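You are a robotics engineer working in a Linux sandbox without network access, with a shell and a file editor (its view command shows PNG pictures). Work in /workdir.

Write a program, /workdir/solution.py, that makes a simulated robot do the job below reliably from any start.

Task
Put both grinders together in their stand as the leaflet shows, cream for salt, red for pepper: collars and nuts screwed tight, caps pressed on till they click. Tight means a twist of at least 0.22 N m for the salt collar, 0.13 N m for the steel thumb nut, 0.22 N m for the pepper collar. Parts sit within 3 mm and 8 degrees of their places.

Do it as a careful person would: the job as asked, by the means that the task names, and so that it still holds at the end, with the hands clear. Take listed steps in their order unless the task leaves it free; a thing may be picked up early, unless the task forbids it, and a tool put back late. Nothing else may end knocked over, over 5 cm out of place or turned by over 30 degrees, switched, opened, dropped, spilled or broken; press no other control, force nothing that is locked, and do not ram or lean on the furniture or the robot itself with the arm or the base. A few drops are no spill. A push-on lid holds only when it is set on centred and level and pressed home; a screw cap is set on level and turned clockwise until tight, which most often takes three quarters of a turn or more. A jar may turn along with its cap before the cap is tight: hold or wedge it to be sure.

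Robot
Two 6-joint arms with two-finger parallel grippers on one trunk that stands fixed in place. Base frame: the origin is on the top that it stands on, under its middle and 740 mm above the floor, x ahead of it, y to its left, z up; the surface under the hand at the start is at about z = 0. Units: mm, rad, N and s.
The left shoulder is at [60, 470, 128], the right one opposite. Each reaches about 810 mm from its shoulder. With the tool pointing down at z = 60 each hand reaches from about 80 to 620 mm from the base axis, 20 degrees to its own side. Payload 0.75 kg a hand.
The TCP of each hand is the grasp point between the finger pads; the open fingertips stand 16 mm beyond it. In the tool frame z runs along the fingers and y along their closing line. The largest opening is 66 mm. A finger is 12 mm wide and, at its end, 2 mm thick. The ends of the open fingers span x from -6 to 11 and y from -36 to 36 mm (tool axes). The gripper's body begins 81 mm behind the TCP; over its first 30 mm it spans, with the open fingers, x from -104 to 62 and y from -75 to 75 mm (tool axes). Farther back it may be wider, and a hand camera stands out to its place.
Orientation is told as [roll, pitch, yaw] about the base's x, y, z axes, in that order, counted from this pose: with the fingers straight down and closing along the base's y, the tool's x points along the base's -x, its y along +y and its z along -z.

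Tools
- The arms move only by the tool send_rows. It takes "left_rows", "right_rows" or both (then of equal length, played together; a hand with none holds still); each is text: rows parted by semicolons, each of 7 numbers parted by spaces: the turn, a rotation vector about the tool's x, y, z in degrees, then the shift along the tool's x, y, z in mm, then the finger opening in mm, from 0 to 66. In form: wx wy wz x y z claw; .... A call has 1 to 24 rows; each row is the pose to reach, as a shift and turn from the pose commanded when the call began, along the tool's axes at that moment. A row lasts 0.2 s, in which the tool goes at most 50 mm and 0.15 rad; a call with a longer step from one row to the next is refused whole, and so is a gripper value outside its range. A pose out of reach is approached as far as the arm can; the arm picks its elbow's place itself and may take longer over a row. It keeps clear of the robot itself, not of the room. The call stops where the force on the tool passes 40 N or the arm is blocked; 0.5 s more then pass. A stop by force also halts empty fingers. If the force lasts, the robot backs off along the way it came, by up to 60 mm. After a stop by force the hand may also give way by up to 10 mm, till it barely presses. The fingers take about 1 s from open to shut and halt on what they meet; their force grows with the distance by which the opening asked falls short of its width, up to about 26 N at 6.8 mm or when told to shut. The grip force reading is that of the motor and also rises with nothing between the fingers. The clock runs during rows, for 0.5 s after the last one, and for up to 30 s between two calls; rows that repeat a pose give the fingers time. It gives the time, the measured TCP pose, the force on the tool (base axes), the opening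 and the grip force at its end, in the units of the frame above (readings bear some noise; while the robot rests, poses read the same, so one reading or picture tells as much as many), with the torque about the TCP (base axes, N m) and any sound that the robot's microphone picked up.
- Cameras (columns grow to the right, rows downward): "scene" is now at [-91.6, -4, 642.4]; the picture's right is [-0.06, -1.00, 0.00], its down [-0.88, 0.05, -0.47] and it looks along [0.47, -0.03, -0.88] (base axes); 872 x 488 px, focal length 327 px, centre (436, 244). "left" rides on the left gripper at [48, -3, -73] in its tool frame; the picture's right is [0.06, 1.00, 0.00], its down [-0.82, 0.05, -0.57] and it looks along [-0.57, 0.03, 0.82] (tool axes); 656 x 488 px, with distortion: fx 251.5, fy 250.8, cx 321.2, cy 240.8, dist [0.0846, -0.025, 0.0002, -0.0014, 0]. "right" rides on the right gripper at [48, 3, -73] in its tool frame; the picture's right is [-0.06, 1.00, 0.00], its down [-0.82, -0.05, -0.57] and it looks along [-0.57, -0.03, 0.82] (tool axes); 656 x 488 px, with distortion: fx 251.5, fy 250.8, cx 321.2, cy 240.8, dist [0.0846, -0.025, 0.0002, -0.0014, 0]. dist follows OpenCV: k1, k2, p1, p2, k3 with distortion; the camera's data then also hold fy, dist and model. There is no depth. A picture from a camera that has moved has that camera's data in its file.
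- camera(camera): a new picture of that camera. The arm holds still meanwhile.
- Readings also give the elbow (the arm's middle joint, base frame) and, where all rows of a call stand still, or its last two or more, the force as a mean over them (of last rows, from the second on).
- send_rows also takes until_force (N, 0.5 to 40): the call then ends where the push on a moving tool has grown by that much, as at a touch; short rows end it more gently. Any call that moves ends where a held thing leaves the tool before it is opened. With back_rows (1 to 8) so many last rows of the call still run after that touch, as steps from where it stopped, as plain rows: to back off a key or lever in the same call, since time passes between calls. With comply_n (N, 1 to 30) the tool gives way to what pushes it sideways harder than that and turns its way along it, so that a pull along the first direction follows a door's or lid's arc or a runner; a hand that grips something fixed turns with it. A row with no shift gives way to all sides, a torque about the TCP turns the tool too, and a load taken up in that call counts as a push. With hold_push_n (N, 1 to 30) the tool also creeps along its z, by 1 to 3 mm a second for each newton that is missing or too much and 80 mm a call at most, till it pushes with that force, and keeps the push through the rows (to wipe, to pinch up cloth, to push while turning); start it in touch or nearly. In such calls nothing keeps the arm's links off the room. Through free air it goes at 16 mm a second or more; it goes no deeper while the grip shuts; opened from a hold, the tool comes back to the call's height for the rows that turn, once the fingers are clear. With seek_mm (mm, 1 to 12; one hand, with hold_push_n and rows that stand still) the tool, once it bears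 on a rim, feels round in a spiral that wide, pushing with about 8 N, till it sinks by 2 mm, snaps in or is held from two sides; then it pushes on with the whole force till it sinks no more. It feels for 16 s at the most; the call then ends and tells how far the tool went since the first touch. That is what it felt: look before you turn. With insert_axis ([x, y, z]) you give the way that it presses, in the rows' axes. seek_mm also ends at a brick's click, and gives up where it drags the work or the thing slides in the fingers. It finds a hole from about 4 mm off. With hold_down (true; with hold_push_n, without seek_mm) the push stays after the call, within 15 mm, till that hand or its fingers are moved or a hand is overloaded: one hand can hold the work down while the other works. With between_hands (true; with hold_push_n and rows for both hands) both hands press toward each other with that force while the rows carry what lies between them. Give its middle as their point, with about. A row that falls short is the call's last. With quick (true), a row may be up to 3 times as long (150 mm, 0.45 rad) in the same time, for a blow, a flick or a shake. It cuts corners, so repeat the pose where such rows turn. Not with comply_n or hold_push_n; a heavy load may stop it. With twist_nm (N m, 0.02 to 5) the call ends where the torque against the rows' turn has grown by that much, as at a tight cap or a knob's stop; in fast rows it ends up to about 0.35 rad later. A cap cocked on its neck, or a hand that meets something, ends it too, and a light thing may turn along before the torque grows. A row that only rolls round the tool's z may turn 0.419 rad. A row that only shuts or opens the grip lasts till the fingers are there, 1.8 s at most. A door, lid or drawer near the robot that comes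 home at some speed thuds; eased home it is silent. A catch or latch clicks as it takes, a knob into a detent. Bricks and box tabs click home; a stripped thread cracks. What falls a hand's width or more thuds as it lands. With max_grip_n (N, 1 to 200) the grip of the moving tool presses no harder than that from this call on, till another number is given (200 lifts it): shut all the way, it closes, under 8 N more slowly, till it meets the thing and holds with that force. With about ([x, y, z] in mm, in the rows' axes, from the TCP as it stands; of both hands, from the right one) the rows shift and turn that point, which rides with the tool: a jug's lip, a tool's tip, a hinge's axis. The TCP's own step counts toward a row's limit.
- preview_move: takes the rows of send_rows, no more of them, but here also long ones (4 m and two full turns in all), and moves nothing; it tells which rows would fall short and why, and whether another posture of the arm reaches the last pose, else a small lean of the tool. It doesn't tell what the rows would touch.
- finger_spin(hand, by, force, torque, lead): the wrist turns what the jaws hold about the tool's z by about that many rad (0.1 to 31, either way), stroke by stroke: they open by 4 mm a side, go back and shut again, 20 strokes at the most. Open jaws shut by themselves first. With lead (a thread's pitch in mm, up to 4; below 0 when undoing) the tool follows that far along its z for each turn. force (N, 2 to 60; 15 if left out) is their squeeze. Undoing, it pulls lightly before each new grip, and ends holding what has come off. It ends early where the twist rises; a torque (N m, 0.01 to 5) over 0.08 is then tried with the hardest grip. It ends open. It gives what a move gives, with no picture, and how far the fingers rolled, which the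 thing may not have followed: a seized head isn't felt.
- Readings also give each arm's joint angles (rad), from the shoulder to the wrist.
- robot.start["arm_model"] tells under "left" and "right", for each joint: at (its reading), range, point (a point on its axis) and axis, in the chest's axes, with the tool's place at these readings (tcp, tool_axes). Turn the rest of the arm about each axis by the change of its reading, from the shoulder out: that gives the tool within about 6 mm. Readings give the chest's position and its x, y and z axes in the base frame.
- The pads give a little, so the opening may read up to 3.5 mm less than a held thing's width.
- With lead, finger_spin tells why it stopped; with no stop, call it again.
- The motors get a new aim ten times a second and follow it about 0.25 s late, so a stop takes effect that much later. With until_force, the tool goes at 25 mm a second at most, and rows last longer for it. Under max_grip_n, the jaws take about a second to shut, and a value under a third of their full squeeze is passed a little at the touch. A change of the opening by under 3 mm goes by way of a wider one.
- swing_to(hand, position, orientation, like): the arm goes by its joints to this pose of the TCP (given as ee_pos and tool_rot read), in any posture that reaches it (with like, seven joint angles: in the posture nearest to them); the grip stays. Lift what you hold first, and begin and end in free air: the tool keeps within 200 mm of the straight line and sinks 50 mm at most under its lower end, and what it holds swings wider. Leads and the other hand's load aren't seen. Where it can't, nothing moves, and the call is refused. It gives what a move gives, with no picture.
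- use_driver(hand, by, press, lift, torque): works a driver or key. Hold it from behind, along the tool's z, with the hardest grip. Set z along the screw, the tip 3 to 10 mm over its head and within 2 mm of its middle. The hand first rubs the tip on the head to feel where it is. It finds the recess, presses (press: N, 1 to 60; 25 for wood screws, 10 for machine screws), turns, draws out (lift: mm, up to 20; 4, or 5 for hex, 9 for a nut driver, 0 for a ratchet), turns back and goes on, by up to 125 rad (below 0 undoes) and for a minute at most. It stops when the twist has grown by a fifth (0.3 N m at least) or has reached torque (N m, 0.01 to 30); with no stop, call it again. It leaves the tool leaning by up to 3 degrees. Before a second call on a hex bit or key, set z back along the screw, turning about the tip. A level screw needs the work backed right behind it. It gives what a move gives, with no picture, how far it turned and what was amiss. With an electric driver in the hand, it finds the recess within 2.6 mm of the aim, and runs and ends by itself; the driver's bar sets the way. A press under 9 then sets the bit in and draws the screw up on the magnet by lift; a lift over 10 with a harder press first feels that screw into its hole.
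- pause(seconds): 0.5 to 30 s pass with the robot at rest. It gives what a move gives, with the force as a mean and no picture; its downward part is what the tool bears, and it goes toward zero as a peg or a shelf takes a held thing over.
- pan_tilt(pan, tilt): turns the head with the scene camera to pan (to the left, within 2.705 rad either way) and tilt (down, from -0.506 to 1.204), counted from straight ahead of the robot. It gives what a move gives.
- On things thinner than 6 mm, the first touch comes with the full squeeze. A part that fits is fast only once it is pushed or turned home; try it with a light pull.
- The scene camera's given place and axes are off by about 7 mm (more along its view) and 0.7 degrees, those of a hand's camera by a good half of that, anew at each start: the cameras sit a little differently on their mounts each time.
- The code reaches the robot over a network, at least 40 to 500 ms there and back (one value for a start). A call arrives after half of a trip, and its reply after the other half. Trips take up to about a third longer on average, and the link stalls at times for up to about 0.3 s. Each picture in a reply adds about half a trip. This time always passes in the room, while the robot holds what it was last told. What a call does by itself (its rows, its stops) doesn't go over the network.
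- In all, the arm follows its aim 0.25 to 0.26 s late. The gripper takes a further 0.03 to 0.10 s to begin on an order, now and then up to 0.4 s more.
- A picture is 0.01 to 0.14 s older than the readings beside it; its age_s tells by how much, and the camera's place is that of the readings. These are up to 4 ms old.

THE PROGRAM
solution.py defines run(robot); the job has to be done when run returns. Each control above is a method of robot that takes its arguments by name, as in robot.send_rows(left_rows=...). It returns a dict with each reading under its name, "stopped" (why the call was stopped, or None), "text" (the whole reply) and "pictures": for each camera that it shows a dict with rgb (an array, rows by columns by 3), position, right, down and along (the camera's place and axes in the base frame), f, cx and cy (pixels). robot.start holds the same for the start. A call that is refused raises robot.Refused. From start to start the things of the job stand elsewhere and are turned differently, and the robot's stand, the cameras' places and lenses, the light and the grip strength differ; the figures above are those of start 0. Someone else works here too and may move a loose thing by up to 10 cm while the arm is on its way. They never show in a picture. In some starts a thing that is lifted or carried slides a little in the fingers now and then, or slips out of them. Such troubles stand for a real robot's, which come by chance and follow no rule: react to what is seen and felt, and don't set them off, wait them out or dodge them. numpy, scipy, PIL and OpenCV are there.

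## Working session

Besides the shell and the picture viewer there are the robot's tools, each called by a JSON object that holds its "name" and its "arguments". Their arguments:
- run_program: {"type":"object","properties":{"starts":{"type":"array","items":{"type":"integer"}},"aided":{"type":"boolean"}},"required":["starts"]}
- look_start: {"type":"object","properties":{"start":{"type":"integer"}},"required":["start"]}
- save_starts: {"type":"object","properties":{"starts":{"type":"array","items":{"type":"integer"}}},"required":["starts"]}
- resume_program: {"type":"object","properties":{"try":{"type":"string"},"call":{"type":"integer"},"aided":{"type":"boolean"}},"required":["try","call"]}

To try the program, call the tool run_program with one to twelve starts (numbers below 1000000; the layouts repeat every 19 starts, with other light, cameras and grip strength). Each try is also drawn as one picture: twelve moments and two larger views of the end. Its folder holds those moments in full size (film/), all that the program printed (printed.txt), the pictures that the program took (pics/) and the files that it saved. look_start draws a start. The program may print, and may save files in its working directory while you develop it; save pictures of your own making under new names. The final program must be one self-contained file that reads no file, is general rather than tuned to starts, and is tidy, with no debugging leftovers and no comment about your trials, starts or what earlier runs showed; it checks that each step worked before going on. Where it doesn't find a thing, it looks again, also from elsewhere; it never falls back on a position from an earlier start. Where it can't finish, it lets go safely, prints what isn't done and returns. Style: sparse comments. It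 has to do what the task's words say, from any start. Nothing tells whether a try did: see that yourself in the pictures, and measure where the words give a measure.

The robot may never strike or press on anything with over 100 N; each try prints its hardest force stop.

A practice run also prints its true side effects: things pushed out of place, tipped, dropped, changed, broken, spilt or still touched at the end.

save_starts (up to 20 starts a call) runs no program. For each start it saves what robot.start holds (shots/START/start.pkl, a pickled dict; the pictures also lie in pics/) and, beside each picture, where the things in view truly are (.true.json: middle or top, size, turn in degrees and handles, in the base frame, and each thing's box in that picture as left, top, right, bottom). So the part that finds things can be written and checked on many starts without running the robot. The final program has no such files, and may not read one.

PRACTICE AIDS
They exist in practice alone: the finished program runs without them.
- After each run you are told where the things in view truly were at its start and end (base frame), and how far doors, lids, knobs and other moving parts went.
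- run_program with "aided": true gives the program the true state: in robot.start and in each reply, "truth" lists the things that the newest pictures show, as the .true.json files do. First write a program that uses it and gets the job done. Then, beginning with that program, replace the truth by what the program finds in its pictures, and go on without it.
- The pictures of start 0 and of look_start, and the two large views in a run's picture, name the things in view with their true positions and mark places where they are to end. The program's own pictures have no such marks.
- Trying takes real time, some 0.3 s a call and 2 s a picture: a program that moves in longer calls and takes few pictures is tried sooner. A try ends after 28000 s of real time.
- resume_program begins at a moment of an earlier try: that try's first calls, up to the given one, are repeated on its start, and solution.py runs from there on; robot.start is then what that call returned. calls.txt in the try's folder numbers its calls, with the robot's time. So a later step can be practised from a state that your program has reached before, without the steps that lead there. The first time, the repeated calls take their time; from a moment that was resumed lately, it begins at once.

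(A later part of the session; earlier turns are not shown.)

```bash
cd /workdir && cat src/c_job.py
```

```text
ORDER = ['jar', 'seal', 'collar', 'spring', 'ring', 'cone', 'head', 'washer', 'nut', 'cap']
TRAY, RIBS, PLATE, WELLS_APART = 4., 11., 12., 104.
# Height of the fingertips over a held part's foot, and the opening that then reads.
HOLD = dict(jar=44, seal=-.8, collar=1, spring=2, ring=6, cone=6, head=14, washer=-.6, nut=2, cap=6)
WIDTH = dict(jar=51, seal=46.4, collar=49.5, spring=10.5, ring=28.3, cone=15.2, head=49.3, washer=16.4, nut=20, cap=40)
# Heights over the jar's foot at which a part's foot meets its guide, rests when set on, and belongs.
ENTRY = dict(jar=18, seal=78, collar=78, spring=125, ring=87, cone=125, head=125, washer=125, nut=125, cap=119)
SEAT = dict(jar=0, seal=62, collar=66, spring=82.5, ring=82.5, cone=92.5, head=83, washer=114, nut=118, cap=114)
REST = dict(SEAT, collar=72.5, nut=123, cap=117)
# Push and twist for tightening.
TIGHTEN = dict(collar=(17, .27), nut=(13, .17))
SWEEP = 1.45
SHOULDER, WRIST = (1,), (3, 4)
PROBES = (0, 0, 0, 1, -1, 0, 1.5, -1.5, 0, 2.5, -2.5, 0)


class Grinder:
    """One set of parts with the arm that builds it."""

    def __init__(self, name, colour, arm):
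        self.name, self.arm, self.well = name, arm, None
        hues = dict(jar=name, seal='orange', collar=colour, head=colour, cap=colour)
        self.blank = {kind: Body(kind, hues.get(kind, 'grey')) for kind in ORDER}
        self.stack, self.loose, self.spots, self.shunned = [], {}, [], []

    def guides(self):
        """The parts that the next one is centred on."""
        kinds = ('collar', 'head') if len(self.stack) > 2 else ('jar',)
        return [body for body in self.stack if body.kind in kinds] or [self.well]

    def point(self, height):
        """On the grinder's axis, this far over the jar's foot."""
        return np.r_[self.well.at[:2], PLATE + height]

    def top(self):
        return max(body.at[2] + body.height for body in (self.well, *self.stack)) - PLATE

    def shift(self, shift):
        for body in (self.well, *self.stack):
            body.at[:2] += shift[:2]

    def foot(self):
        """The held part's foot, counted from the jar's."""
        return apply(self.arm.T, self.arm.held.at) - self.point(0)

    def field(self):
        """Corners of this arm's half of the table."""
        return ((0, 20), (350, 440)) if self.arm.side > 0 else ((0, -440), (350, -20))


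class Job:
    def __init__(self, robot):
        self.robot = robot
        self.grinders = [Grinder('salt', 'cream', Arm(robot, 'left')), Grinder('pepper', 'red', Arm(robot, 'right'))]

    def bodies(self, *but):
        every = [body for g in self.grinders for body in (g.well, *g.stack, *g.loose.values())]
        return [body for body in every if body is not None and body not in but]

    # Finding things

    def survey(self):
        """Finds the cameras' mounts, the arms' errors, the stand and the parts."""
        for g in self.grinders:
            arm = g.arm
            for x, y in ((200, 250), (140, 280), (240, 300)):
                arm.swing(upright((x, y * arm.side, 220)))
                arm.mount, found = find_mount(arm.look(), arm.given_mount, arm.width)
                note('mount', gap(arm.mount, arm.given_mount), found)  # D
                if found > .6:
                    break
            else:
                raise Failed(f'the {arm.name} camera does not show its fingers')
        picture = self.robot.start['pictures']['scene']
        for attempt in range(4):
            if self.overview(View(picture)) and self.tour():
                return
            for g in self.grinders:
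                g.arm.go(upright((310, (280 + 20 * attempt) * g.arm.side, 250)))
            picture = self.robot.camera(camera='scene')['pictures']['scene']
        raise Failed('the stand and the parts cannot be made out')

    def overview(self, scene):
        """Rough places of the wells and the large parts."""
        wells = self.pair([search([scene], Body('well', 'wood'), (50, -200), (350, 200), [0])] * 2, .25)
        for g, well in zip(self.grinders, wells):
            g.well, g.loose = well.copy(well.at * [1, 1, 0]), {}
            large = [g.blank[kind] for kind in ('collar', 'head', 'seal', 'cap', 'ring')]
            for _, body in identify([scene], large, *g.field(), [TRAY], wells):
                if body:
                    g.loose[body.kind] = body.copy([*body.at[:2], RIBS if body.kind == 'seal' else TRAY])
        return wells and all(len(g.loose) > 2 for g in self.grinders)

    @staticmethod
    def pair(found, least):
        """The best two finds that stand as the stand's wells do, left one first."""
        pairs = [(s + t, [a, b]) for s, a in found[0] for t, b in found[1]
                 if min(s, t) > least and abs(norm((a.at - b.at)[:2]) - WELLS_APART) < 9 and a.at[1] > b.at[1]]
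        return max(pairs, key=lambda item: item[0], default=(0, []))[1]

    def tour(self):
        """Looks at trays and stand from many postures; tells whether the pictures agree."""
        views = []
        for g in self.grinders:
            arm, side = g.arm, g.arm.side
            tray, stand = np.mean([body.at for body in g.loose.values()], 0) * [1, 1, 0], g.well.at
            for at, yaw in ((tray + [40, 10 * side, 170], 0), (tray + [-80, 0, 140], 0), (tray + [-60, -10 * side, 150], -1.3),
                            (stand + [0, -40 * side, 150], -1.2), (stand + [20, -20 * side, 110], -.3), (stand + [10, 0, 190], .3),
                            (tray + [10, -20 * side, 140], .7)):
                arm.go(upright(at, yaw * side))
                views.append(arm.look())
            arm.go(upright(tray + [0, 30 * side, 170]))
        for g in self.grinders:
            g.arm.error[:] = 0
        for view in views:
            view.T = view.arm.true(view.q) @ view.arm.mount
        sightings = calibrate([g.arm for g in self.grinders], views, self.bodies())
        for view in views: snap(view, self.bodies(), 'survey')  # D
        for g in self.grinders:
            marks = [mark for arm, mark, miss in sightings if arm is g.arm and miss < 6]
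            note('calibration', len(marks), marks.count(g.well), np.array(sorted(m for a, _, m in sightings if a is g.arm))[::-4], np.degrees(g.arm.error[:6]))  # D
            if len(marks) < 12 or marks.count(g.well) < 3:
                return False
        for g in self.grinders:
            mine = [view for view in views if view.arm is g.arm and abs(view.eye[1]) > 130]
            small = [g.blank[kind] for kind in ORDER if kind not in g.loose]
            for score, body in identify(mine, small, *g.field(), [TRAY, RIBS], self.bodies()):
                if body:
                    g.loose[body.kind] = body.copy([*body.at[:2], RIBS if body.kind in ('seal', 'washer') else TRAY])
                    note(body.kind, body.at, score)  # D
            g.spots = [body.at.copy() for body in g.loose.values() if body.radius > 12 and body.kind != 'seal']
        return True

    def views_of(self, arm, places, level):
        views = []
        for x, y in places:
            self.travel(arm, upright((np.clip(x, 130, 250), np.clip(y * arm.side, -40, 300) * arm.side, level)))
            views.append(arm.look())
        return views

    def find(self, g, kind):
        """Searches round the place where the part was last seen, then all over."""
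        arm, last, blank = g.arm, g.loose.pop(kind, None), g.blank[kind]
        areas = [(*g.field(), [(130, 130 * arm.side), (130, 290 * arm.side), (240, 290 * arm.side), (240, 130 * arm.side)])]
        if last is not None:
            at = last.at[:2]
            areas.insert(0, (at - 125, at + 125, [at + [30, 40 * arm.side], at + [-30, -50 * arm.side]]))
        for low, high, places in areas:
            views = self.views_of(arm, places, 190)
            found = search(views, blank, low, high, [0, TRAY, RIBS], self.bodies())
            note('find', kind, [(round(s, 2), b.at) for s, b in found])  # D
            for view in views: snap(view, [b for _, b in found], 'find_' + kind)  # D
            if found and found[0][0] > .4:
                g.loose[kind] = found[0][1]
                return g.loose[kind]
        raise Failed(f'the {kind} cannot be found')

    def find_stand(self, arm):
        """Searches for the stand, with what is in it, round its last place."""
        middle = np.mean([g.well.at[:2] for g in self.grinders], 0)
        crowns, views = [g.guides()[-1] for g in self.grinders], []
        for shifts in ([(-60, 50), (40, 50)], [(-60, -20), (60, -20)]):
            views += self.views_of(arm, middle + np.array(shifts) * [1, arm.side], 250)
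            found = self.pair([search(views, crown, crown.at[:2] - 125, crown.at[:2] + 125, [crown.at[2]]) for crown in crowns], .3)
            note('find stand', [b.at for b in found])  # D
            for view in views: snap(view, found, 'find_stand')  # D
            for g, crown, seen in zip(self.grinders, crowns, found):
                g.shift(seen.at - crown.at)
            if found:
                return
        raise Failed('the stand cannot be found')

    # Moving

    def travel(self, arm, goal):
        """Goes to the goal over whatever stands on the way."""
        if arm.adrift:
            arm.relax()
        T = arm.T
        a, b = T[:3, 3], goal[:3, 3]
        below = TIP if arm.held is None else max(TIP, arm.held.at[2])
        top = 15.
        for body in self.bodies():
            share = np.clip((body.at - a)[:2] @ (b - a)[:2] / max((b - a)[:2] @ (b - a)[:2], 1), 0, 1)
            if norm((a + share * (b - a) - body.at)[:2]) < body.radius + 70:
                top = max(top, body.at[2] + body.height)
        level = top + below + 22
        first = [shifted(T, Z * (level - a[2]))] if a[2] < level - 5 else []
        last = [shifted(goal, Z * (level - b[2]))] if b[2] < level - 5 else []
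        arm.go(*first, *last, goal)

    def park(self, g):
        self.travel(g.arm, upright((190, 240 * g.arm.side, 150)))

    @staticmethod
    def aim(arm, foot, yaw=0.):
        """Tool pose that holds the part upright with its foot here."""
        R = turn(Z * yaw) @ DOWN
        R = onto(R @ arm.held.axis, Z) @ R
        return pose(foot - R @ arm.held.at, R)

    # Picking up

    def clearance(self, T, opening, part):
        """Least gap between the hand at this pose and the things round the part."""
        corners = FINGER[[1, 2, 7, 0, 1]] + Y * (opening / 2 + 2)
        points = np.concatenate([np.linspace(a, b, 10) for a, b in zip(corners, corners[1:])])
        points = apply(T, np.r_[points, points * [1, -1, 1], grid([-20, 30], [-70, 70], [-78]), [[62, 0, -65]]])
        gaps = [np.maximum(norm((points - body.at)[:, :2], axis=1) - outer, points[:, 2] - body.at[2] - top).min()
                for body in self.bodies(part) for _, outer, _, top in body.tubes]
        return min(gaps)

    @staticmethod
    def grasp(part, R):
        """Tool pose that has the part between the fingertips, clear of what it rests on."""
        hold = HOLD[part.kind]
        if hold < 0 and (abs(part.at[2] - RIBS) > 2.5 or abs(yaw_of(R)) > .45):
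            hold = .5
        return pose(part.point(hold + 3 + 5 * norm(np.cross(R[:, 2], part.axis))) - R @ [1.5, 0, TIP - 3], R)

    def plan(self, g, part, opening):
        """The tool's turn for the best grasp within reach."""
        arm, options = g.arm, []
        for yaw in np.radians(np.arange(-105, 106, 15)):
            for lean in (0, .2, .35):
                T = self.grasp(part, onto(Z, part.axis) @ turn(Z * yaw) @ DOWN @ turn(Y * lean))
                cost = abs(yaw + .1 * arm.side) + 10 * lean + max(8 - self.clearance(T, opening, part), 0)
                cost += sum(1.5 for bad in g.shunned if abs(yaw_of(T) - bad) < .5)
                options.append((cost, len(options), T))
        for _, _, T in sorted(options)[:36]:
            if arm.reaches(shifted(T, Z * 70), shifted(T, [-2, 4 * arm.side, -3])):
                return T[:3, :3]
        raise Failed(f'the {part.kind} is out of reach')

    def pick(self, g, kind):
        """Ends with the part held squarely, by way of the tray where only a slanted grasp reaches it."""
        for _ in range(3):
            self.seize(g, kind)
            slant = np.arccos(-g.arm.held.axis[2])
            if slant < (.1 if kind in TIGHTEN else .4):
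                return
            self.set_down(g)
        raise Failed(f'the {kind} cannot be held squarely')

    def seize(self, g, kind):
        arm, part = g.arm, g.loose.get(kind) or self.find(g, kind)
        opening = min(2 * part.radius + 13, 66)
        for _ in range(4):
            R = self.plan(g, part, opening)
            arm.opening = 66
            # The spring's outline is true only along its axis.
            aside = -40 * R[:, 0] * (kind == 'spring')
            self.travel(arm, shifted(self.grasp(part, R), aside + Z * (part.height - HOLD[kind] + 28)))
            view = arm.look()
            seen, score, _ = sight([view], part, 10, .5, self.bodies(part))
            note('pick', g.name, kind, part.at, seen.at - part.at, score, 'yaw', yaw_of(R), 'lean', np.arccos(-R[2, 2]))  # D
            snap(view, [seen], 'over_' + kind)  # D
            if score > .42:
                break
            part = self.find(g, kind)
        else:
            raise Failed(f'the {kind} is not where it seemed')
        part = g.loose[kind] = seen.copy([*seen.at[:2], part.at[2]])
        goal = self.grasp(part, R)
        arm.opening = opening
        arm.go(*[shifted(goal, Z * 30)] * (kind == 'spring'), shifted(goal, Z * 7))
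        arm.go(goal)
        if gap(arm.T, goal)[2] > 1.2:
            arm.go(goal)
        if norm(gap(goal, arm.T)[:2]) > 1.2:
            arm.go(shifted(goal, Z * gap(arm.T, goal)[2]), free=WRIST)
        miss = gap(arm.T, goal)[:3]  # D
        arm.grip(0)
        if abs(arm.width - WIDTH[kind]) > 1.3:
            note('bad grip', arm.width, miss)  # D
            snap(arm.look(), [part], 'bad_' + kind)  # D
            g.shunned.append(yaw_of(R))
            arm.grip(opening)
            raise Failed(f'the {kind} was not gripped well')
        seen, score = part, 0
        view = arm.look()
        if kind != 'spring':
            seen, score, _ = sight([view], part, 4, .5, self.bodies(part))
        arm.take(seen if score > .4 else part)
        arm.held.at[1] *= .5 * (score > .4)
        note('gripped', arm.width, 'miss', miss, 'seen', seen.at - part.at, 'in hand', arm.held.at, score)  # D
        snap(view, [arm.held.carried(arm.T)], 'grip_' + kind)  # D
        del g.loose[kind]

    def set_down(self, g):
        """Stands the held part on a free place of its tray."""
        arm = g.arm
        room = lambda spot: min(norm((body.at - spot)[:2]) - body.radius for body in self.bodies())
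        places = [(spot, yaw) for spot in sorted(g.spots, key=room, reverse=True) for yaw in (0, -.8 * arm.side, .8 * arm.side)]
        for spot, yaw in places:
            if room(spot) > arm.held.radius + 8 and arm.reaches(self.aim(arm, spot + Z * 60, yaw), self.aim(arm, spot, yaw)):
                break
        else:
            raise Failed(f'there is no room to put the {arm.held.kind} down')
        self.travel(arm, self.aim(arm, spot + Z * 10, yaw))
        self.lower(arm, spot, np.arange(2, -14, -3), yaw, arm.force[2], 3)
        part = arm.held.carried(arm.T)
        note('set down', part.at, spot)  # D
        self.release(g, part.copy([*part.at[:2], TRAY], Z))

    def lower(self, arm, base, heights, yaw, idle, push=6, free=None):
        """Takes the held part down through these heights over the base; tells whether something bears it."""
        for height in heights:
            arm.go(self.aim(arm, base + Z * height, yaw), free=free)
            foot = apply(arm.T, arm.held.at) - base
            note('   foot', foot, 'for', height, 'F', arm.force[2] - idle)  # D
            if arm.force[2] - idle > push and foot[2] > height or foot[2] > height + 6:
                return True
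        return False

    def release(self, g, part):
        """Lets go of the part and draws the fingers off it."""
        arm = g.arm
        arm.relax()
        arm.held, g.loose[part.kind] = None, part
        arm.grip(arm.width + (4 if part.radius < 10 else 7))
        arm.go(shifted(arm.T, -14 * arm.T[:3, 2]))
        arm.opening = min(arm.opening + 8, 66)

    # Putting together

    def inspect(self, g, reach, tag):
        """Measures the held part and the grinder in one picture; returns how well the grinder shows."""
        arm = g.arm
        view, T = arm.look(), arm.T
        part, held = arm.held.carried(T), 0
        if part.kind != 'spring':
            slides = grid(span(4, 1), [0], span(10, 1))
            cost = .02 * abs(slides[:, 0]) + .008 * abs(slides[:, 2])
            slides = slides @ T[:3, :3].T
            part.at += slides[np.argmax(match([view], [part], slides) - cost)]
            (part,), held, _ = fit([view], [part], (.6, .6, .5), .02)
            arm.held = part.carried(inverse(T))
        guides = g.guides()
        others = [part] + self.bodies(*guides)
        shifts = grid(span(reach, .7), span(reach, .7), [0])
        start = shifts[np.argmax(match([view], guides, shifts, others) - .03 * (shifts ** 2).sum(1) / reach ** 2)]
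        seen, found, _ = fit([view], guides, (reach / 2, reach / 2, .3), others=others, start=start, reaches=(2, 2, 1.5, 1.5))
        note('inspect', tag, arm.width, 'in hand', arm.held.at, arm.held.axis, held, 'target', seen[0].at - guides[0].at, found)  # D
        snap(view, [part, *seen], tag + '_' + part.kind, others[1:])  # D
        if found > .35:
            g.shift(seen[0].at - guides[0].at)
        return found

    def insert(self, g, kind):
        """Brings the held part down onto its seat, lifting and aiming anew wherever it catches."""
        arm, entry, yaw = g.arm, ENTRY[kind], SWEEP * (kind in TIGHTEN)
        aside = np.array([20, 55 * arm.side, 0]) * (arm.held.radius > 12)
        above = max(other.top() for other in self.grinders) + 20
        for attempt in range(3):
            self.travel(arm, self.aim(arm, g.point(above) + aside, yaw))
            if self.inspect(g, 8, 'far') > .4:
                break
            self.find_stand(arm)
        else:
            raise Failed('the grinder is not where it seemed')
        arm.go(*[self.aim(arm, g.point(height), yaw) for height in (g.top() + 19, entry + 13)])
        for probe in PROBES:
            # The shoulder alone lowers the part, which keeps the other joints from slipping sideways.
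            swing = arm.jacobian(arm.q, g.point(entry))[:3, 1]
            target = lambda level: g.point(entry) + probe * arm.T[:3, 0] + swing / swing[2] * (level - entry)
            arm.go(self.aim(arm, target(entry + 6), yaw))
            self.inspect(g, 2, 'near')
            for _ in range(3):
                goal = target(g.foot()[2])
                note('   off', apply(arm.T, arm.held.at) - goal, g.foot()[2], 'probe', probe)  # D
                if norm(apply(arm.T, arm.held.at) - goal) < .7:
                    break
                arm.go(self.aim(arm, goal, yaw), free=WRIST)
            idle = arm.force[2]
            if not self.lower(arm, g.point(0), (entry - 3, entry - 7), yaw, idle, free=SHOULDER):
                if g.foot()[2] > REST[kind] + 9:
                    arm.go(self.aim(arm, g.point(REST[kind] + 5), yaw), until_force=14)
                if g.foot()[2] < REST[kind] + 10:
                    self.lower(arm, g.point(0), np.arange(min(g.foot()[2] - 4, REST[kind]), REST[kind] - 12, -3), yaw, idle)
            note('peck', kind, g.foot(), 'rest', REST[kind])  # D
            if g.foot()[2] < REST[kind] + min(2.5, (ENTRY[kind] - REST[kind]) / 2):
                return idle
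            entry = min(g.foot()[2], ENTRY[kind])
        raise Failed(f'the {kind} does not go on')

    def screw(self, g, kind, idle):
        arm, turned, level = g.arm, 0., g.foot()[2]
        push, twist = TIGHTEN[kind]
        for stroke in range(10):
            arm.bear(Z * 8, idle, 2)
            start = yaw_of(arm.T)
            free = arm.roll(start + SWEEP, .13, twist_nm=.08)
            turned += start - yaw_of(arm.T)
            note('turn', turned, g.foot(), 'F', arm.force - idle, 'T', arm.torque * 100, arm.width, free)  # D
            self.inspect(g, 2, 'turned')  # D
            level = g.foot()[2] if kind == 'nut' else level
            self.regrip(g, level)
            if not free:
                break
        for more in (0, 3, 6):
            idle = arm.force
            arm.bear(Z * (push + more), idle, 4)
            start = yaw_of(arm.T)
            free = arm.roll(.6, .025, twist_nm=twist)
            note('tighten', start - yaw_of(arm.T), g.foot(), 'F', arm.force - idle, 'T', arm.torque * 100, arm.width, free)  # D
            self.inspect(g, 2, 'tight')  # D
            if not free:
                return
            self.regrip(g, level)

    def regrip(self, g, level):
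        arm = g.arm
        arm.relax()
        part, arm.held = arm.held.copy(g.point(level), Z), None
        arm.grip(arm.width + (7 if part.radius < 12 else 11))
        arm.roll(yaw_of(arm.T) - SWEEP, .41)
        goal = self.grasp(part, turn(Z * SWEEP) @ DOWN)
        for _ in range(2):
            if norm(gap(goal, arm.T)[:3]) > 1:
                arm.go(goal)
        arm.grip(0)
        arm.take(part)

    def press(self, g):
        """Presses the cap home with the closed fingertips."""
        arm, top = g.arm, REST['cap'] + g.blank['cap'].height
        above = lambda height: upright(g.point(height + TIP) + X * 3)
        arm.go(shifted(arm.T, Z * 12), above(top + 14))
        arm.grip(0)
        arm.go(above(top + 4))
        idle = arm.force
        arm.go(above(top - 3))
        for push in (12, 20, 27, 33):
            arm.bear(Z * push, idle, 2)
            note('press', push, apply(arm.T, Z * TIP) - g.point(0), arm.force - idle, _S['last'].keys() if push == 12 else '')  # D
        arm.relax()
        arm.go(above(top + 14))

    def check(self, g, kind):
        """Looks whether the part sits in its place."""
        arm, part = g.arm, g.blank[kind].copy(g.point(SEAT[kind]))
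        level = max(g.top(), SEAT[kind] + part.height) + 30
        lift = shifted(arm.T, Z * max(PLATE + level - arm.T[2, 3], 0))
        arm.opening = 66
        arm.go(lift, upright(g.point(level), np.clip(yaw_of(lift), -1, 1)))
        view = arm.look()
        guides = g.guides() if kind != 'jar' else []
        group = [part, *guides]
        shifts = grid(span(4, .8), span(4, .8), [0])
        others = self.bodies(*guides, g.loose[kind])
        start = shifts[np.argmax(match([view], group, shifts, others))]
        seen, found, _ = fit([view], group, (3, 3, .3), others=others, start=start)
        if found > .35:
            g.shift(seen[0].at - part.at)
        part = part.copy(g.point(SEAT[kind]))
        shifts = grid([0], [0], span(12, .5))
        start = shifts[np.argmax(match([view], [part], shifts, g.stack))]
        (seen,), score, _ = fit([view], [part], (.6, .6, 6), .04, others=g.stack, start=start)
        note('check', g.name, kind, seen.at - g.point(SEAT[kind]), seen.axis, score, 'group', found)  # D
        snap(view, [seen], 'check_' + kind, g.stack)  # D
        del g.loose[kind]
        g.stack.append(part)

    def let_go(self, g):
        """Frees the hand after a mishap."""
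        arm = g.arm
        if arm.held is not None and arm.width < arm.span - 4:
            part, arm.held = arm.held.carried(arm.T), None
            g.loose[part.kind] = part.copy([*part.at[:2], TRAY], Z)
            self.find(g, part.kind)
        if arm.held is not None:
            self.set_down(g)

    def mount(self, g, kind):
        g.shunned = []
        for attempt in range(3):
            try:
                self.pick(g, kind)
                idle = self.insert(g, kind)
                if kind in TIGHTEN:
                    checkpoint(self, g.name + kind + 'down')  # D
                    self.screw(g, kind, Z * idle)
                self.release(g, g.arm.held.copy(g.point(REST[kind]), Z))
                if kind == 'cap':
                    self.press(g)
                self.check(g, kind)
                self.park(g)
                return
            except Failed as why:
                note('MISHAP', why)  # D
                trouble = why
                g.arm.opening = 66 if g.arm.held is None or g.arm.width < g.arm.span - 4 else 0
                self.let_go(g)
        raise trouble
```

```bash
cd /workdir && cat dev/tail.py dev/x6.py dev/build.sh dev/res.sh dev/sn.py
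```

```text
# ---- practice harness ----
import pickle as _pk, time as _tm, glob as _gl, os as _os
np.set_printoptions(precision=1,suppress=True,linewidth=200,floatmode='fixed')
_S=dict(t=0.,n=0)
def _f(x):
    if isinstance(x,(float,np.floating)): return f'{x:.2f}'
    if isinstance(x,np.ndarray) and x.size==3 and abs(norm(x)-1)<1e-6: return 'ax'+str(np.degrees(x[:2]))
    return str(x)
def note(*a):
    with open('notes.txt','a') as f: f.write(f"{_S['t']:.0f} "+' '.join(map(_f,a))+'\n')
def snap(view,bodies,tag,others=()):
    _S['n']+=1; _os.makedirs('snap',exist_ok=True); name=f"snap/{_S['t']:06.1f}_{_S['n']%100:02d}_{view.arm.name[0] if hasattr(view,'arm') else 's'}_{tag}"
    d={k:v for k,v in view.__dict__.items() if k not in('image','flow','mask','arm')}
    if hasattr(view,'arm'): d['mount']=view.arm.mount
    _pk.dump(dict(view=d,mask=cv2.imencode('.png',view.mask)[1],bodies=[(b.kind,b.hue,b.at,b.axis) for b in bodies],others=[(b.kind,b.hue,b.at,b.axis) for b in others]),open(name+'.pkl','wb'))
def trace(arm,what,n,stopped):
    with open('trace.txt','a') as f: f.write(' '.join([f"{_S['t']:.2f}",arm.name,what,str(n),str(int(bool(stopped)))]+[f'{v:.5f}' for v in (*arm.command,*arm.q,*arm.way,*arm.force,*arm.torque,arm.width)])+'\n')
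class _Proxy:
    def __init__(s,r): s._r=r; s.start=r.start; s.Refused=r.Refused
    def __getattr__(s,k):
        f=getattr(s._r,k)
        def g(**kw):
            r=f(**kw)
            if 'time' in r: _S['t']=r['time']
            _S['last']=r
            snd=[l for l in r.get('text','').split('\n') if 'sound' in l or 'hear' in l]
            if snd: note('SOUND',snd)
            return r
        return g
class _P(_pk.Pickler):
    def persistent_id(s,o):
        if isinstance(o,_Proxy): return 'robot'
        if isinstance(o,type) and globals().get(o.__name__) is o and o.__name__ in('Job','Grinder','Arm','Body','View'): return o.__name__
class _U(_pk.Unpickler):
    def persistent_load(s,k): return _S['robot'] if k=='robot' else globals()[k]
def checkpoint(job,tag):
    with open(f"ck_{_S['t']:.1f}_{tag}.pkl",'wb') as f: _P(f).dump(job)
    note('CK',tag)
def resumed(robot):
    _S['robot']=r=_Proxy(robot); _S['t']=robot.start.get('time',-1)
    if _S['t']==0: return r,None
    job=_U(open(open('/workdir/dev/resume.txt').read().strip(),'rb')).load()
    for g in job.grinders: g.arm.read(robot.start)
    for g in job.grinders:
        for b in job.bodies()+list(g.blank.values())+[g.arm.held]*(g.arm.held is not None): b.__init__(b.kind,b.hue,b.at,b.axis)
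    return r,job
def run(robot):
    robot,job=resumed(robot)
    try:
        if job is None:
            job=Job(robot); job.survey(); job.grinders[1].arm.grip(66); checkpoint(job,'survey')
        for i,kind in enumerate(ORDER):
            for g in job.grinders:
                if len(g.stack)==i: job.mount(g,kind); checkpoint(job,g.name+kind)
    except Failed as e: print(e)
#!/bin/bash
cd /workdir
(echo "import os; os.environ['OPENBLAS_NUM_THREADS']='1'"; cat src/a_vision.py src/b_arm.py src/c_job.py dev/tail.py dev/$1.py) > solution.py
python3 -m py_compile solution.py
#!/bin/bash
# res.sh run tag : selects checkpoint, prints call number
f=$(ls /workdir/runs/$1*/ck_*_$2.pkl | tail -1); echo $f > /workdir/dev/resume.txt
t=$(basename $f | cut -d_ -f2); echo $f; awk -v t=$t '$2>t-0.06 && $2<t+0.06' $(dirname $f)/calls.txt
import sys,glob,json,os; sys.path.insert(0,'/workdir/dev'); os.chdir('/workdir')
from tv import *
_C={}
def picture(run,given):
    if run not in _C: _C[run]=[(f,json.load(open(f))) for f in sorted(glob.glob(run+'/pics/*.json')) if 'true' not in f]
    f,j=min(_C[run],key=lambda x:norm(np.array(x[1]['position'])-given[:3,3])+100*norm(np.array(x[1]['along'])-given[:3,2]))
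    return dict(j,rgb=cv2.imread(f[:-5]+'.png')[...,::-1].copy())
def load(f):
    d=pickle.load(open(f,'rb')); p=picture(f.split('/snap/')[0],d['view']['given']); v=View(p); v.raw=p['rgb']; v.__dict__.update(d['view']); v.mask=cv2.imdecode(d['mask'],0); v.name=os.path.basename(f)[:-4]
    return v,[Body(*b) for b in d['bodies']],[Body(*b) for b in d['others']]
def tile(v,B,O=(),size=480,dots=True):
    uv=np.concatenate([v.project(v.outline([b],clip=False)[0]) for b in B]) if B else np.array([[150,0],[500,350]]); uv=np.clip(uv,0,[655,400])
    c=(uv.min(0)+uv.max(0))/2; w=max((uv.max(0)-uv.min(0)).max()*1.15+20,90); s=size/w
    M=np.array([[-s,0,size/2+s*c[0]],[0,-s,size/2+s*c[1]]]); im=cv2.warpAffine(v.raw,M,(size,size),flags=cv2.INTER_CUBIC)
    im=(255*(im/255.)**.8).astype(np.uint8)
    for i,b in enumerate(B*dots):
        for u in v.project(v.outline([b],[o for o in list(B)+list(O) if o is not b],pitch=4)[0]): cv2.circle(im,tuple((M@[*u,1]).round().astype(int)),1,(0,255,0) if i==0 else (0,255,255),-1)
    return im
if __name__=='__main__':
    run=glob.glob(f'runs/{sys.argv[1]}*')[0]; F=sorted({f for p in sys.argv[2].split(',') for f in glob.glob(f'{run}/snap/*{p}*.pkl')})
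    if len(sys.argv)>3: F=F[slice(*[int(x) if x else None for x in sys.argv[3].split(':')])]
    L=[load(f) for f in F[:20]]; cols=4 if len(L)<=12 else 5
    sheet([tile(*x,size=1600//cols,dots='nodots' not in sys.argv) for x in L],'pics/a.png',cols,[x[0].name for x in L]); print(len(F))
```

```bash
cd /workdir && grep -v "  go" runs/016_start5/notes.txt | cut -c1-220 | tail -150; cat runs/016_start5/printed.txt | tail; ls runs/016_start5
```

```text
5 mount [-3.1 -0.8  2.8  0.0 -0.0 -0.0] 1.00
54 calibration 26 5 [3.4 1.3 0.9 0.6 0.5 0.4 0.2] [-1.6 -0.3  0.4  3.4 -0.4 -1.1]
54 calibration 27 5 [1.6 1.3 1.0 0.9 0.7 0.5 0.4] [ 1.2 -0.5 -0.1 -2.7 -1.5  1.9]
54 jar [240.7 308.7   3.0] 0.70
54 spring [ 48.4 159.6   4.8] 0.57
54 cone [ 87.2 197.7   5.0] 0.87
54 washer [ 52.2 239.0  12.3] 0.69
54 nut [ 55.7 316.7   4.8] 0.70
54 jar [ 248.1 -355.4    4.8] 0.68
54 spring [  73.5 -186.2    5.1] 0.46
54 cone [ 107.5 -229.2    4.3] 0.86
54 washer [  68.4 -266.5   11.4] 0.64
54 nut [  63.7 -344.5    2.6] 0.65
72 CK survey
74 pick salt jar [240.7 308.7   4.0] [-0.3  0.1 -0.6] 0.66 yaw -0.00 lean 0.00
80 gripped 51.10 miss [-1.3 -0.3 -1.5] seen [ 0.3 -1.2 -0.5] in hand [ 0.2  0.2 60.2] 0.71
84 inspect far 51.10 in hand [ 0.4  0.1 60.4] ax[-0.1 -0.1] 0.80 target [0.1 0.4 0.0] 0.61
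87 inspect near 51.10 in hand [ 0.5  0.1 60.4] ax[-0.2 -0.1] 0.80 target [ 1.5 -0.3  0.1] 0.41
87    off [-2.3  0.6  0.0] 22.70 probe 0
89    off [-1.3 -0.9  0.0] 22.25 probe 0
90    off [0.6 0.7 0.0] 22.25 probe 0
92    foot [ 0.3 -0.1 17.0] for 15 F -0.10
93    foot [-1.0  0.3 12.8] for 11 F 0.30
95    foot [ 0.6 -0.7  0.1] for -1.14 F 0.30
96    foot [ 0.9 -0.8  0.1] for -4.14 F 3.70
97    foot [ 1.1 -1.1 -0.1] for -7.14 F 12.70
97 peck jar [ 1.1 -1.1 -0.1] rest 0
102 check salt jar [-0.4 -0.1 -0.0] ax[0.4 0.1] 0.73 group 0.71
106 CK saltjar
108 pick pepper jar [ 248.1 -355.4    4.0] [ 0.3 -0.3  0.0] 0.60 yaw -0.00 lean 0.00
113 gripped 50.80 miss [0.7 0.3 0.1] seen [-0.5  0.2  0.5] in hand [ 2.4  0.2 59.6] 0.55
116 inspect far 50.80 in hand [ 1.7 -0.1 59.5] ax[ 0.8 -0.0] 0.64 target [ 0.6 -1.7  0.1] 0.42
120 inspect near 50.80 in hand [ 1.8  0.1 59.5] ax[ 0.7 -0.1] 0.79 target [-0.7  1.1  0.0] 0.38
120    off [ 0.1 -3.1  0.0] 20.44 probe 0
121    off [-0.7  0.6  0.0] 19.44 probe 0
122    off [0.0 0.3 0.0] 20.07 probe 0
123    foot [-0.4  0.4 16.3] for 15 F 0.50
124    foot [ 0.1 -0.3 13.2] for 11 F 1.10
127    foot [-0.2 -0.3  0.2] for -0.08 F 1.70
128    foot [ 0.0 -0.2  0.1] for -3.08 F 9.50
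128 peck jar [ 0.0 -0.2  0.1] rest 0
133 check pepper jar [-0.1  1.6 -3.3] ax[ 0.6 -1.2] 0.46 group 0.42
136 CK pepperjar
138 pick salt seal [145.4 312.9  11.0] [0.4 0.2 0.4] 0.88 yaw -0.00 lean 0.00
143 gripped 46.50 miss [-0.2 -0.2 -0.2] seen [-0.0 -0.2  0.4] in hand [ 1.8 -0.1 15.6] 0.82
147 inspect far 46.50 in hand [ 2.0 -0.3 15.4] ax[0.7 1.0] 0.67 target [-0.4 -0.1  0.1] 0.62
150 inspect near 46.50 in hand [ 2.0 -0.3 15.3] ax[1.0 1.2] 0.68 target [-0.1 -0.0  0.3] 0.68
150    off [ 1.9 -1.5  0.0] 83.88 probe 0
152    off [0.8 0.2 0.0] 83.26 probe 0
152    off [-0.2  0.4  0.0] 83.22 probe 0
154    foot [-1.0  0.1 76.2] for 75 F 0.10
155    foot [-1.3  0.7 69.1] for 71 F 0.40
156    foot [ 0.4 -1.7 63.8] for 62 F 2.40
157    foot [ 0.2 -1.1 63.4] for 59 F 5.60
158    foot [ 0.1 -1.1 63.3] for 56 F 9.80
158 peck seal [ 0.1 -1.1 63.3] rest 62
163 check salt seal [ 0.1 -0.7  0.7] ax[-0.4  0.8] 0.66 group 0.58
166 CK saltseal
166 preview [ 152.9 -353.8   24.2] 0.00  row 2 (row 2: the arm would meet the robot's body; short by 73.0 mm and 0.0 rad; no clear posture reaches the last pose from here)
166 preview [ 152.9 -353.4   24.2] 0.26  row 2 (row 2: the arm would meet the robot's body; short by 65.0 mm and 0.0 rad; no clear posture reaches the last pose from here)
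166 preview [ 152.9 -354.2   24.2] -0.26  row 1, 2 (row 1: the arm would meet the robot's body; short by 4.0 mm and 0.0 rad; no clear posture reaches the last pose from here)
166 preview [ 152.7 -353.0   25.5] 0.52  row 2 (row 2: the arm would meet the robot's body; short by 41.0 mm and 0.0 rad; no clear posture reaches the last pose from here; it does with the tool turned by [-0.122,
166 preview [ 152.7 -354.5   25.5] -0.52  row 1, 2 (row 1: the arm would meet the robot's body; short by 4.0 mm and 0.017 rad; no clear posture reaches the last pose from here)
171 pick pepper seal [ 153.4 -349.8   11.0] [-0.1 -0.2  0.1] 0.83 yaw 0.79 lean 0.00
176 gripped 47.60 miss [-0.4 -0.0 -0.3] seen [-0.5 -0.0  0.2] in hand [ 1.1 -0.0 16.5] 0.78
179 inspect far 47.60 in hand [ 0.9 -0.1 16.5] ax[0.2 0.1] 0.69 target [-1.6  1.1  0.0] 0.65
182 inspect near 47.60 in hand [ 0.9 -0.1 16.6] ax[0.9 0.3] 0.74 target [ 0.1 -0.2 -0.1] 0.61
182    off [0.2 0.1 0.0] 85.92 probe 0
184    foot [ 0.7  2.4 78.2] for 75 F 2.20
185    foot [ 0.5  1.9 77.1] for 71 F 13.00
185 peck seal [ 0.5  1.9 77.1] rest 62
186 inspect near 47.60 in hand [ 0.9  0.0 16.9] ax[-0.5  0.2] 0.74 target [ 0.2 -0.0 -0.0] 0.64
186    off [ 1.8 -0.3  0.0] 82.97 probe 0
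188    off [ 0.7 -0.0  0.0] 82.97 probe 0
189    off [ 0.1 -0.4  0.0] 83.13 probe 0
190    foot [-0.9 -0.7 74.6] for 74.08 F 0.70
191    foot [-0.5 -0.3 72.1] for 70.08 F 2.20
193    foot [ 0.4  0.7 64.2] for 62 F 1.00
194    foot [ 0.5  0.5 62.2] for 59 F 11.90
194 peck seal [ 0.5  0.5 62.2] rest 62
199 check pepper seal [ 0.1 -0.3  0.4] ax[0.0 0.1] 0.69 group 0.57
202 CK pepperseal
204 pick salt collar [236.5 230.5   4.0] [0.5 0.2 0.0] 0.78 yaw -0.26 lean 0.00
209 gripped 49.70 miss [1.2 0.0 0.8] seen [0.0 0.3 0.7] in hand [ 3.5 -0.0 18.2] 0.63
215 inspect far 49.70 in hand [ 3.6 -0.0 18.1] ax[-0.7  0.6] 0.65 target [-1.4 -1.2 -0.1] 0.60
218 inspect near 49.70 in hand [ 3.6 -0.1 18.0] ax[-0.6  0.5] 0.64 target [0.5 1.8 0.0] 0.71
218    off [ 0.7 -3.8  0.0] 85.66 probe 0
219    off [-0.3  0.8  0.0] 84.48 probe 0
220    off [-0.3  0.9  0.0] 84.47 probe 0
223    foot [ 1.0 -1.1 77.6] for 75 F 0.70
224    foot [ 0.7 -1.0 73.5] for 71 F 4.10
225    foot [ 0.1  0.1 73.2] for 69.47 F 6.70
225 peck collar [ 0.1  0.1 73.2] rest 72.50
225 CK saltcollardown
226   bear [-0.4  0.0  5.9] for [0.0 0.0 8.0] [208.6  35.9  86.4]
227   bear [0.3 1.1 7.4] for [0.0 0.0 8.0] [208.5  35.6  86.3]
236 turn 2.89 [-2.1  5.1 71.1] F [ 0.1 -3.0  3.5] T [-4.0 -2.0  2.0] 49.70 True
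236 inspect turned 49.70 in hand [ 3.7 -0.1 17.8] ax[-0.1  0.5] 0.66 target [-0.5  2.3 -0.0] 0.58
246   bear [-0.7 -0.1  0.5] for [0.0 0.0 8.0] [207.4  35.9  85.3]
247   bear [ 0.3 -1.5  9.8] for [0.0 0.0 8.0] [206.3  35.7  84.6]
255 turn 5.78 [-1.5  4.8 70.0] F [-0.3  0.0  1.5] T [-20.0   9.0   8.0] 48.60 True
255 inspect turned 48.60 in hand [-0.6 -0.2 17.6] ax[-0.1  0.1] 0.65 target [ 0.7 -0.3 -0.1] 0.58
265   bear [-0.6  0.7 11.1] for [0.0 0.0 8.0] [208.4  33.0  86.9]
266   bear [ 0.6 -2.2  2.1] for [0.0 0.0 8.0] [208.6  33.8  87.0]
273 turn 8.67 [-1.4  1.2 73.2] F [-1.1  0.5  1.1] T [11.0 15.0  6.0] 49.70 True
273 inspect turned 49.70 in hand [-2.3  0.2 22.4] ax[-1.1 -1.1] 0.65 target [-0.5 -0.9 -0.0] 0.52
283   bear [ 1.2 -1.6  7.9] for [0.0 0.0 8.0] [208.0  35.0  86.4]
284   bear [ 0.7 -1.1 10.5] for [0.0 0.0 8.0] [208.0  35.1  86.5]
292 turn 11.57 [ 0.5  4.0 71.1] F [-1.1  2.5  8.1] T [  1.0 -21.0   5.0] 49.00 True
292 inspect turned 49.00 in hand [-0.8 -0.2 22.0] ax[0.3 0.7] 0.68 target [0.9 1.0 0.0] 0.53
302   bear [ 0.7 -1.3  4.9] for [0.0 0.0 8.0] [207.9  35.2  86.3]
304   bear [ 1.0 -0.7  9.1] for [0.0 0.0 8.0] [207.9  35.0  86.3]
305 STOP stopped in row 3 (left hand): the torque grew by the amount asked; the commanded pose is n F [-1.2  0.5 -0.7] T [ 0.0  7.0 -3.0]
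306 turn 11.70 [-0.6 -0.1 73.3] F [-0.8  1.6 -0.1] T [6.0 0.0 2.0] 49.70 False
306 inspect turned 49.70 in hand [-0.6  0.1 24.0] ax[-0.4 -0.5] 0.63 target [-1.2  1.9  0.1] 0.72
314   bear [ 0.6 -0.5 10.9] for [ 0.0  0.0 17.0] [208.1  39.6  84.9]
315   bear [-0.4 -1.6 15.6] for [ 0.0  0.0 17.0] [208.0  39.6  84.8]
317   bear [ 0.0 -0.3 16.8] for [ 0.0  0.0 17.0] [208.1  39.5  84.8]
320 STOP stopped in row 7 (left hand): the torque grew by the amount asked; the commanded pose is n F [ 0.6 -1.2  3.8] T [ 5.0  5.0 -3.0]
321 tighten 0.10 [-0.1  0.3 73.1] F [-0.6  1.9 -2.0] T [ 4.0 -6.0  1.0] 49.30 False
321 inspect tight 49.30 in hand [ 2.9  0.1 22.8] ax[-0.4 -0.2] 0.62 target [-0.7  0.3  0.1] 0.73
327 check salt collar [-0.4 -0.5  1.4] ax[0.9 0.8] 0.74 group 0.71
331 CK saltcollar
333 pick pepper collar [ 253.3 -277.8    4.0] [-0.2 -0.0  0.8] 0.74 yaw 0.26 lean 0.00
339 gripped 49.70 miss [-0.2 -1.6 -0.6] seen [-0.3 -1.5  0.4] in hand [ 1.8  0.1 17.1] 0.41
344 inspect far 49.70 in hand [ 1.7 -0.2 16.2] ax[-0.0  0.7] 0.47 target [0.0 0.0 0.0] 0.00
350 find stand []
356 find stand []
356 MISHAP the stand cannot be found
364    foot [ 0.7 -0.9  3.0] for 2 F -0.20
365    foot [ 0.3 -1.1  1.5] for -1 F 18.00
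365 set down [ 248.5 -356.5    5.5] [ 248.1 -355.4    4.0]
371 pick pepper collar [ 248.5 -356.5    4.0] [ 0.4 -2.5  0.8] 0.73 yaw -0.00 lean 0.00
378 gripped 49.70 miss [-0.1  0.5 -0.1] seen [-0.6 -1.4  1.0] in hand [ 2.2  0.0 16.8] 0.51
383 inspect far 49.70 in hand [ 1.9 -0.2 16.9] ax[ 0.6 -0.1] 0.46 target [0.0 0.0 0.0] 0.00
389 find stand []
395 find stand []
395 MISHAP the stand cannot be found
403    foot [-0.2  0.3  2.9] for 2 F 0.40
404    foot [-0.2  0.6  0.8] for -1 F 16.90
404 set down [ 247.9 -354.8    4.8] [ 248.1 -355.4    4.0]
409 pick pepper collar [ 247.9 -354.8    4.0] [ 0.4 -0.1  0.6] 0.73 yaw -0.00 lean 0.00
415 gripped 49.70 miss [ 0.8  0.1 -0.5] seen [-0.5 -0.0  1.0] in hand [ 2.6 -0.1 16.3] 0.51
420 inspect far 49.70 in hand [ 2.3 -0.1 16.4] ax[0.6 0.1] 0.47 target [0.0 0.0 0.0] 0.00
427 find stand []
432 find stand []
432 MISHAP the stand cannot be found
440    foot [ 0.1 -0.3  1.2] for 2 F -0.70
441    foot [-0.1 -0.4  0.9] for -1 F 16.40
441 set down [ 248.1 -355.7    4.9] [ 248.1 -355.4    4.0]
the stand cannot be found
calls.txt
ck_105.5_saltjar.pkl
ck_135.8_pepperjar.pkl
ck_166.2_saltseal.pkl
ck_202.1_pepperseal.pkl
ck_224.7_saltcollardown.pkl
ck_330.8_saltcollar.pkl
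ck_72.2_survey.pkl
film
film.png
notes.txt
pics
printed.txt
snap
solution.py
trace.txt
```

View /workdir/start0/pics/000_scene.png

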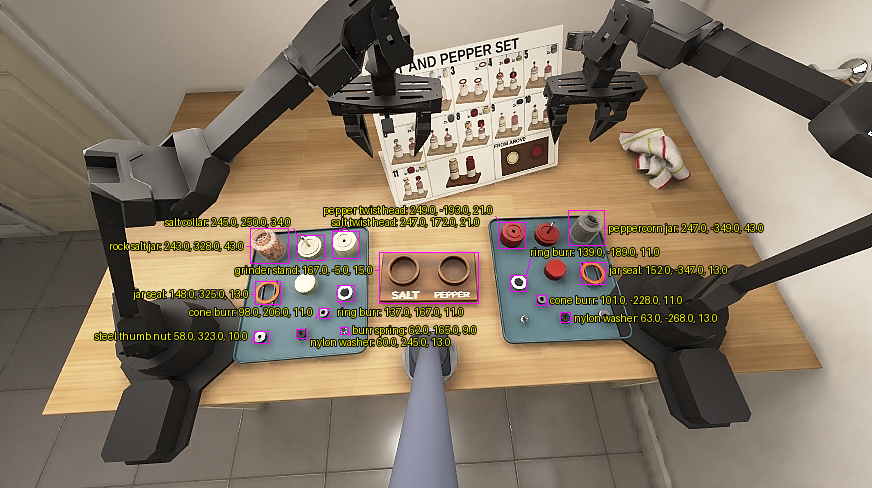

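```bash
cd /workdir && for r in runs/007* runs/008* runs/009* runs/01[0-5]*; do echo == $r; ls $r/ck* 2>/dev/null | sed 's/.*ck_//' | tr '\n' ' '; echo; done; for r in runs/008_start5 runs/008_start12; do grep -n -i "head\|washer" $r/notes.txt $r/printed.txt | cut -c1-200 | head -40; done
```

```text
== runs/007_start1
104.5_pepperjar.pkl 123.5_saltseal.pkl 147.9_pepperseal.pkl 166.1_collar_down.pkl 60.5_survey.pkl 82.2_saltjar.pkl 
== runs/007_start17
104.9_pepperjar.pkl 129.6_saltseal.pkl 154.2_pepperseal.pkl 171.7_collar_down.pkl 62.3_survey.pkl 83.4_saltjar.pkl 
== runs/007_start9
110.9_saltjar.pkl 143.7_pepperjar.pkl 177.1_saltseal.pkl 217.9_pepperseal.pkl 249.4_collar_down.pkl 78.8_survey.pkl 
== runs/008_start12
63.2_survey.pkl 
== runs/008_start2
105.7_saltjar.pkl 135.7_pepperjar.pkl 76.2_survey.pkl 
== runs/008_start5
126.8_pepperjar.pkl 158.2_saltseal.pkl 185.5_pepperseal.pkl 208.4_collar_down.pkl 73.1_survey.pkl 99.8_saltjar.pkl 
== runs/008_start9
116.0_saltjar.pkl 151.7_pepperjar.pkl 189.1_saltseal.pkl 228.3_pepperseal.pkl 257.2_collar_down.pkl 81.0_survey.pkl 
== runs/009_start5

== runs/010_start5

== runs/011_start5

== runs/012_start5
209.5_collar_down.pkl 
== runs/013_start5

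== runs/014_start5
286.8_collar.pkl 359.0_spring.pkl 392.5_ring.pkl 427.0_cone.pkl 462.6_head.pkl 493.1_washer.pkl 
== runs/015_start5

runs/008_start5/notes.txt:23:53 washer [ 51.9 239.1  12.3] 0.70
runs/008_start5/notes.txt:28:53 washer [  68.4 -266.3   10.4] 0.62
runs/008_start12/notes.txt:23:44 washer [ 58.6 246.3  10.7] 0.68
runs/008_start12/notes.txt:28:44 washer [  61.4 -276.4   10.9] 0.67
```

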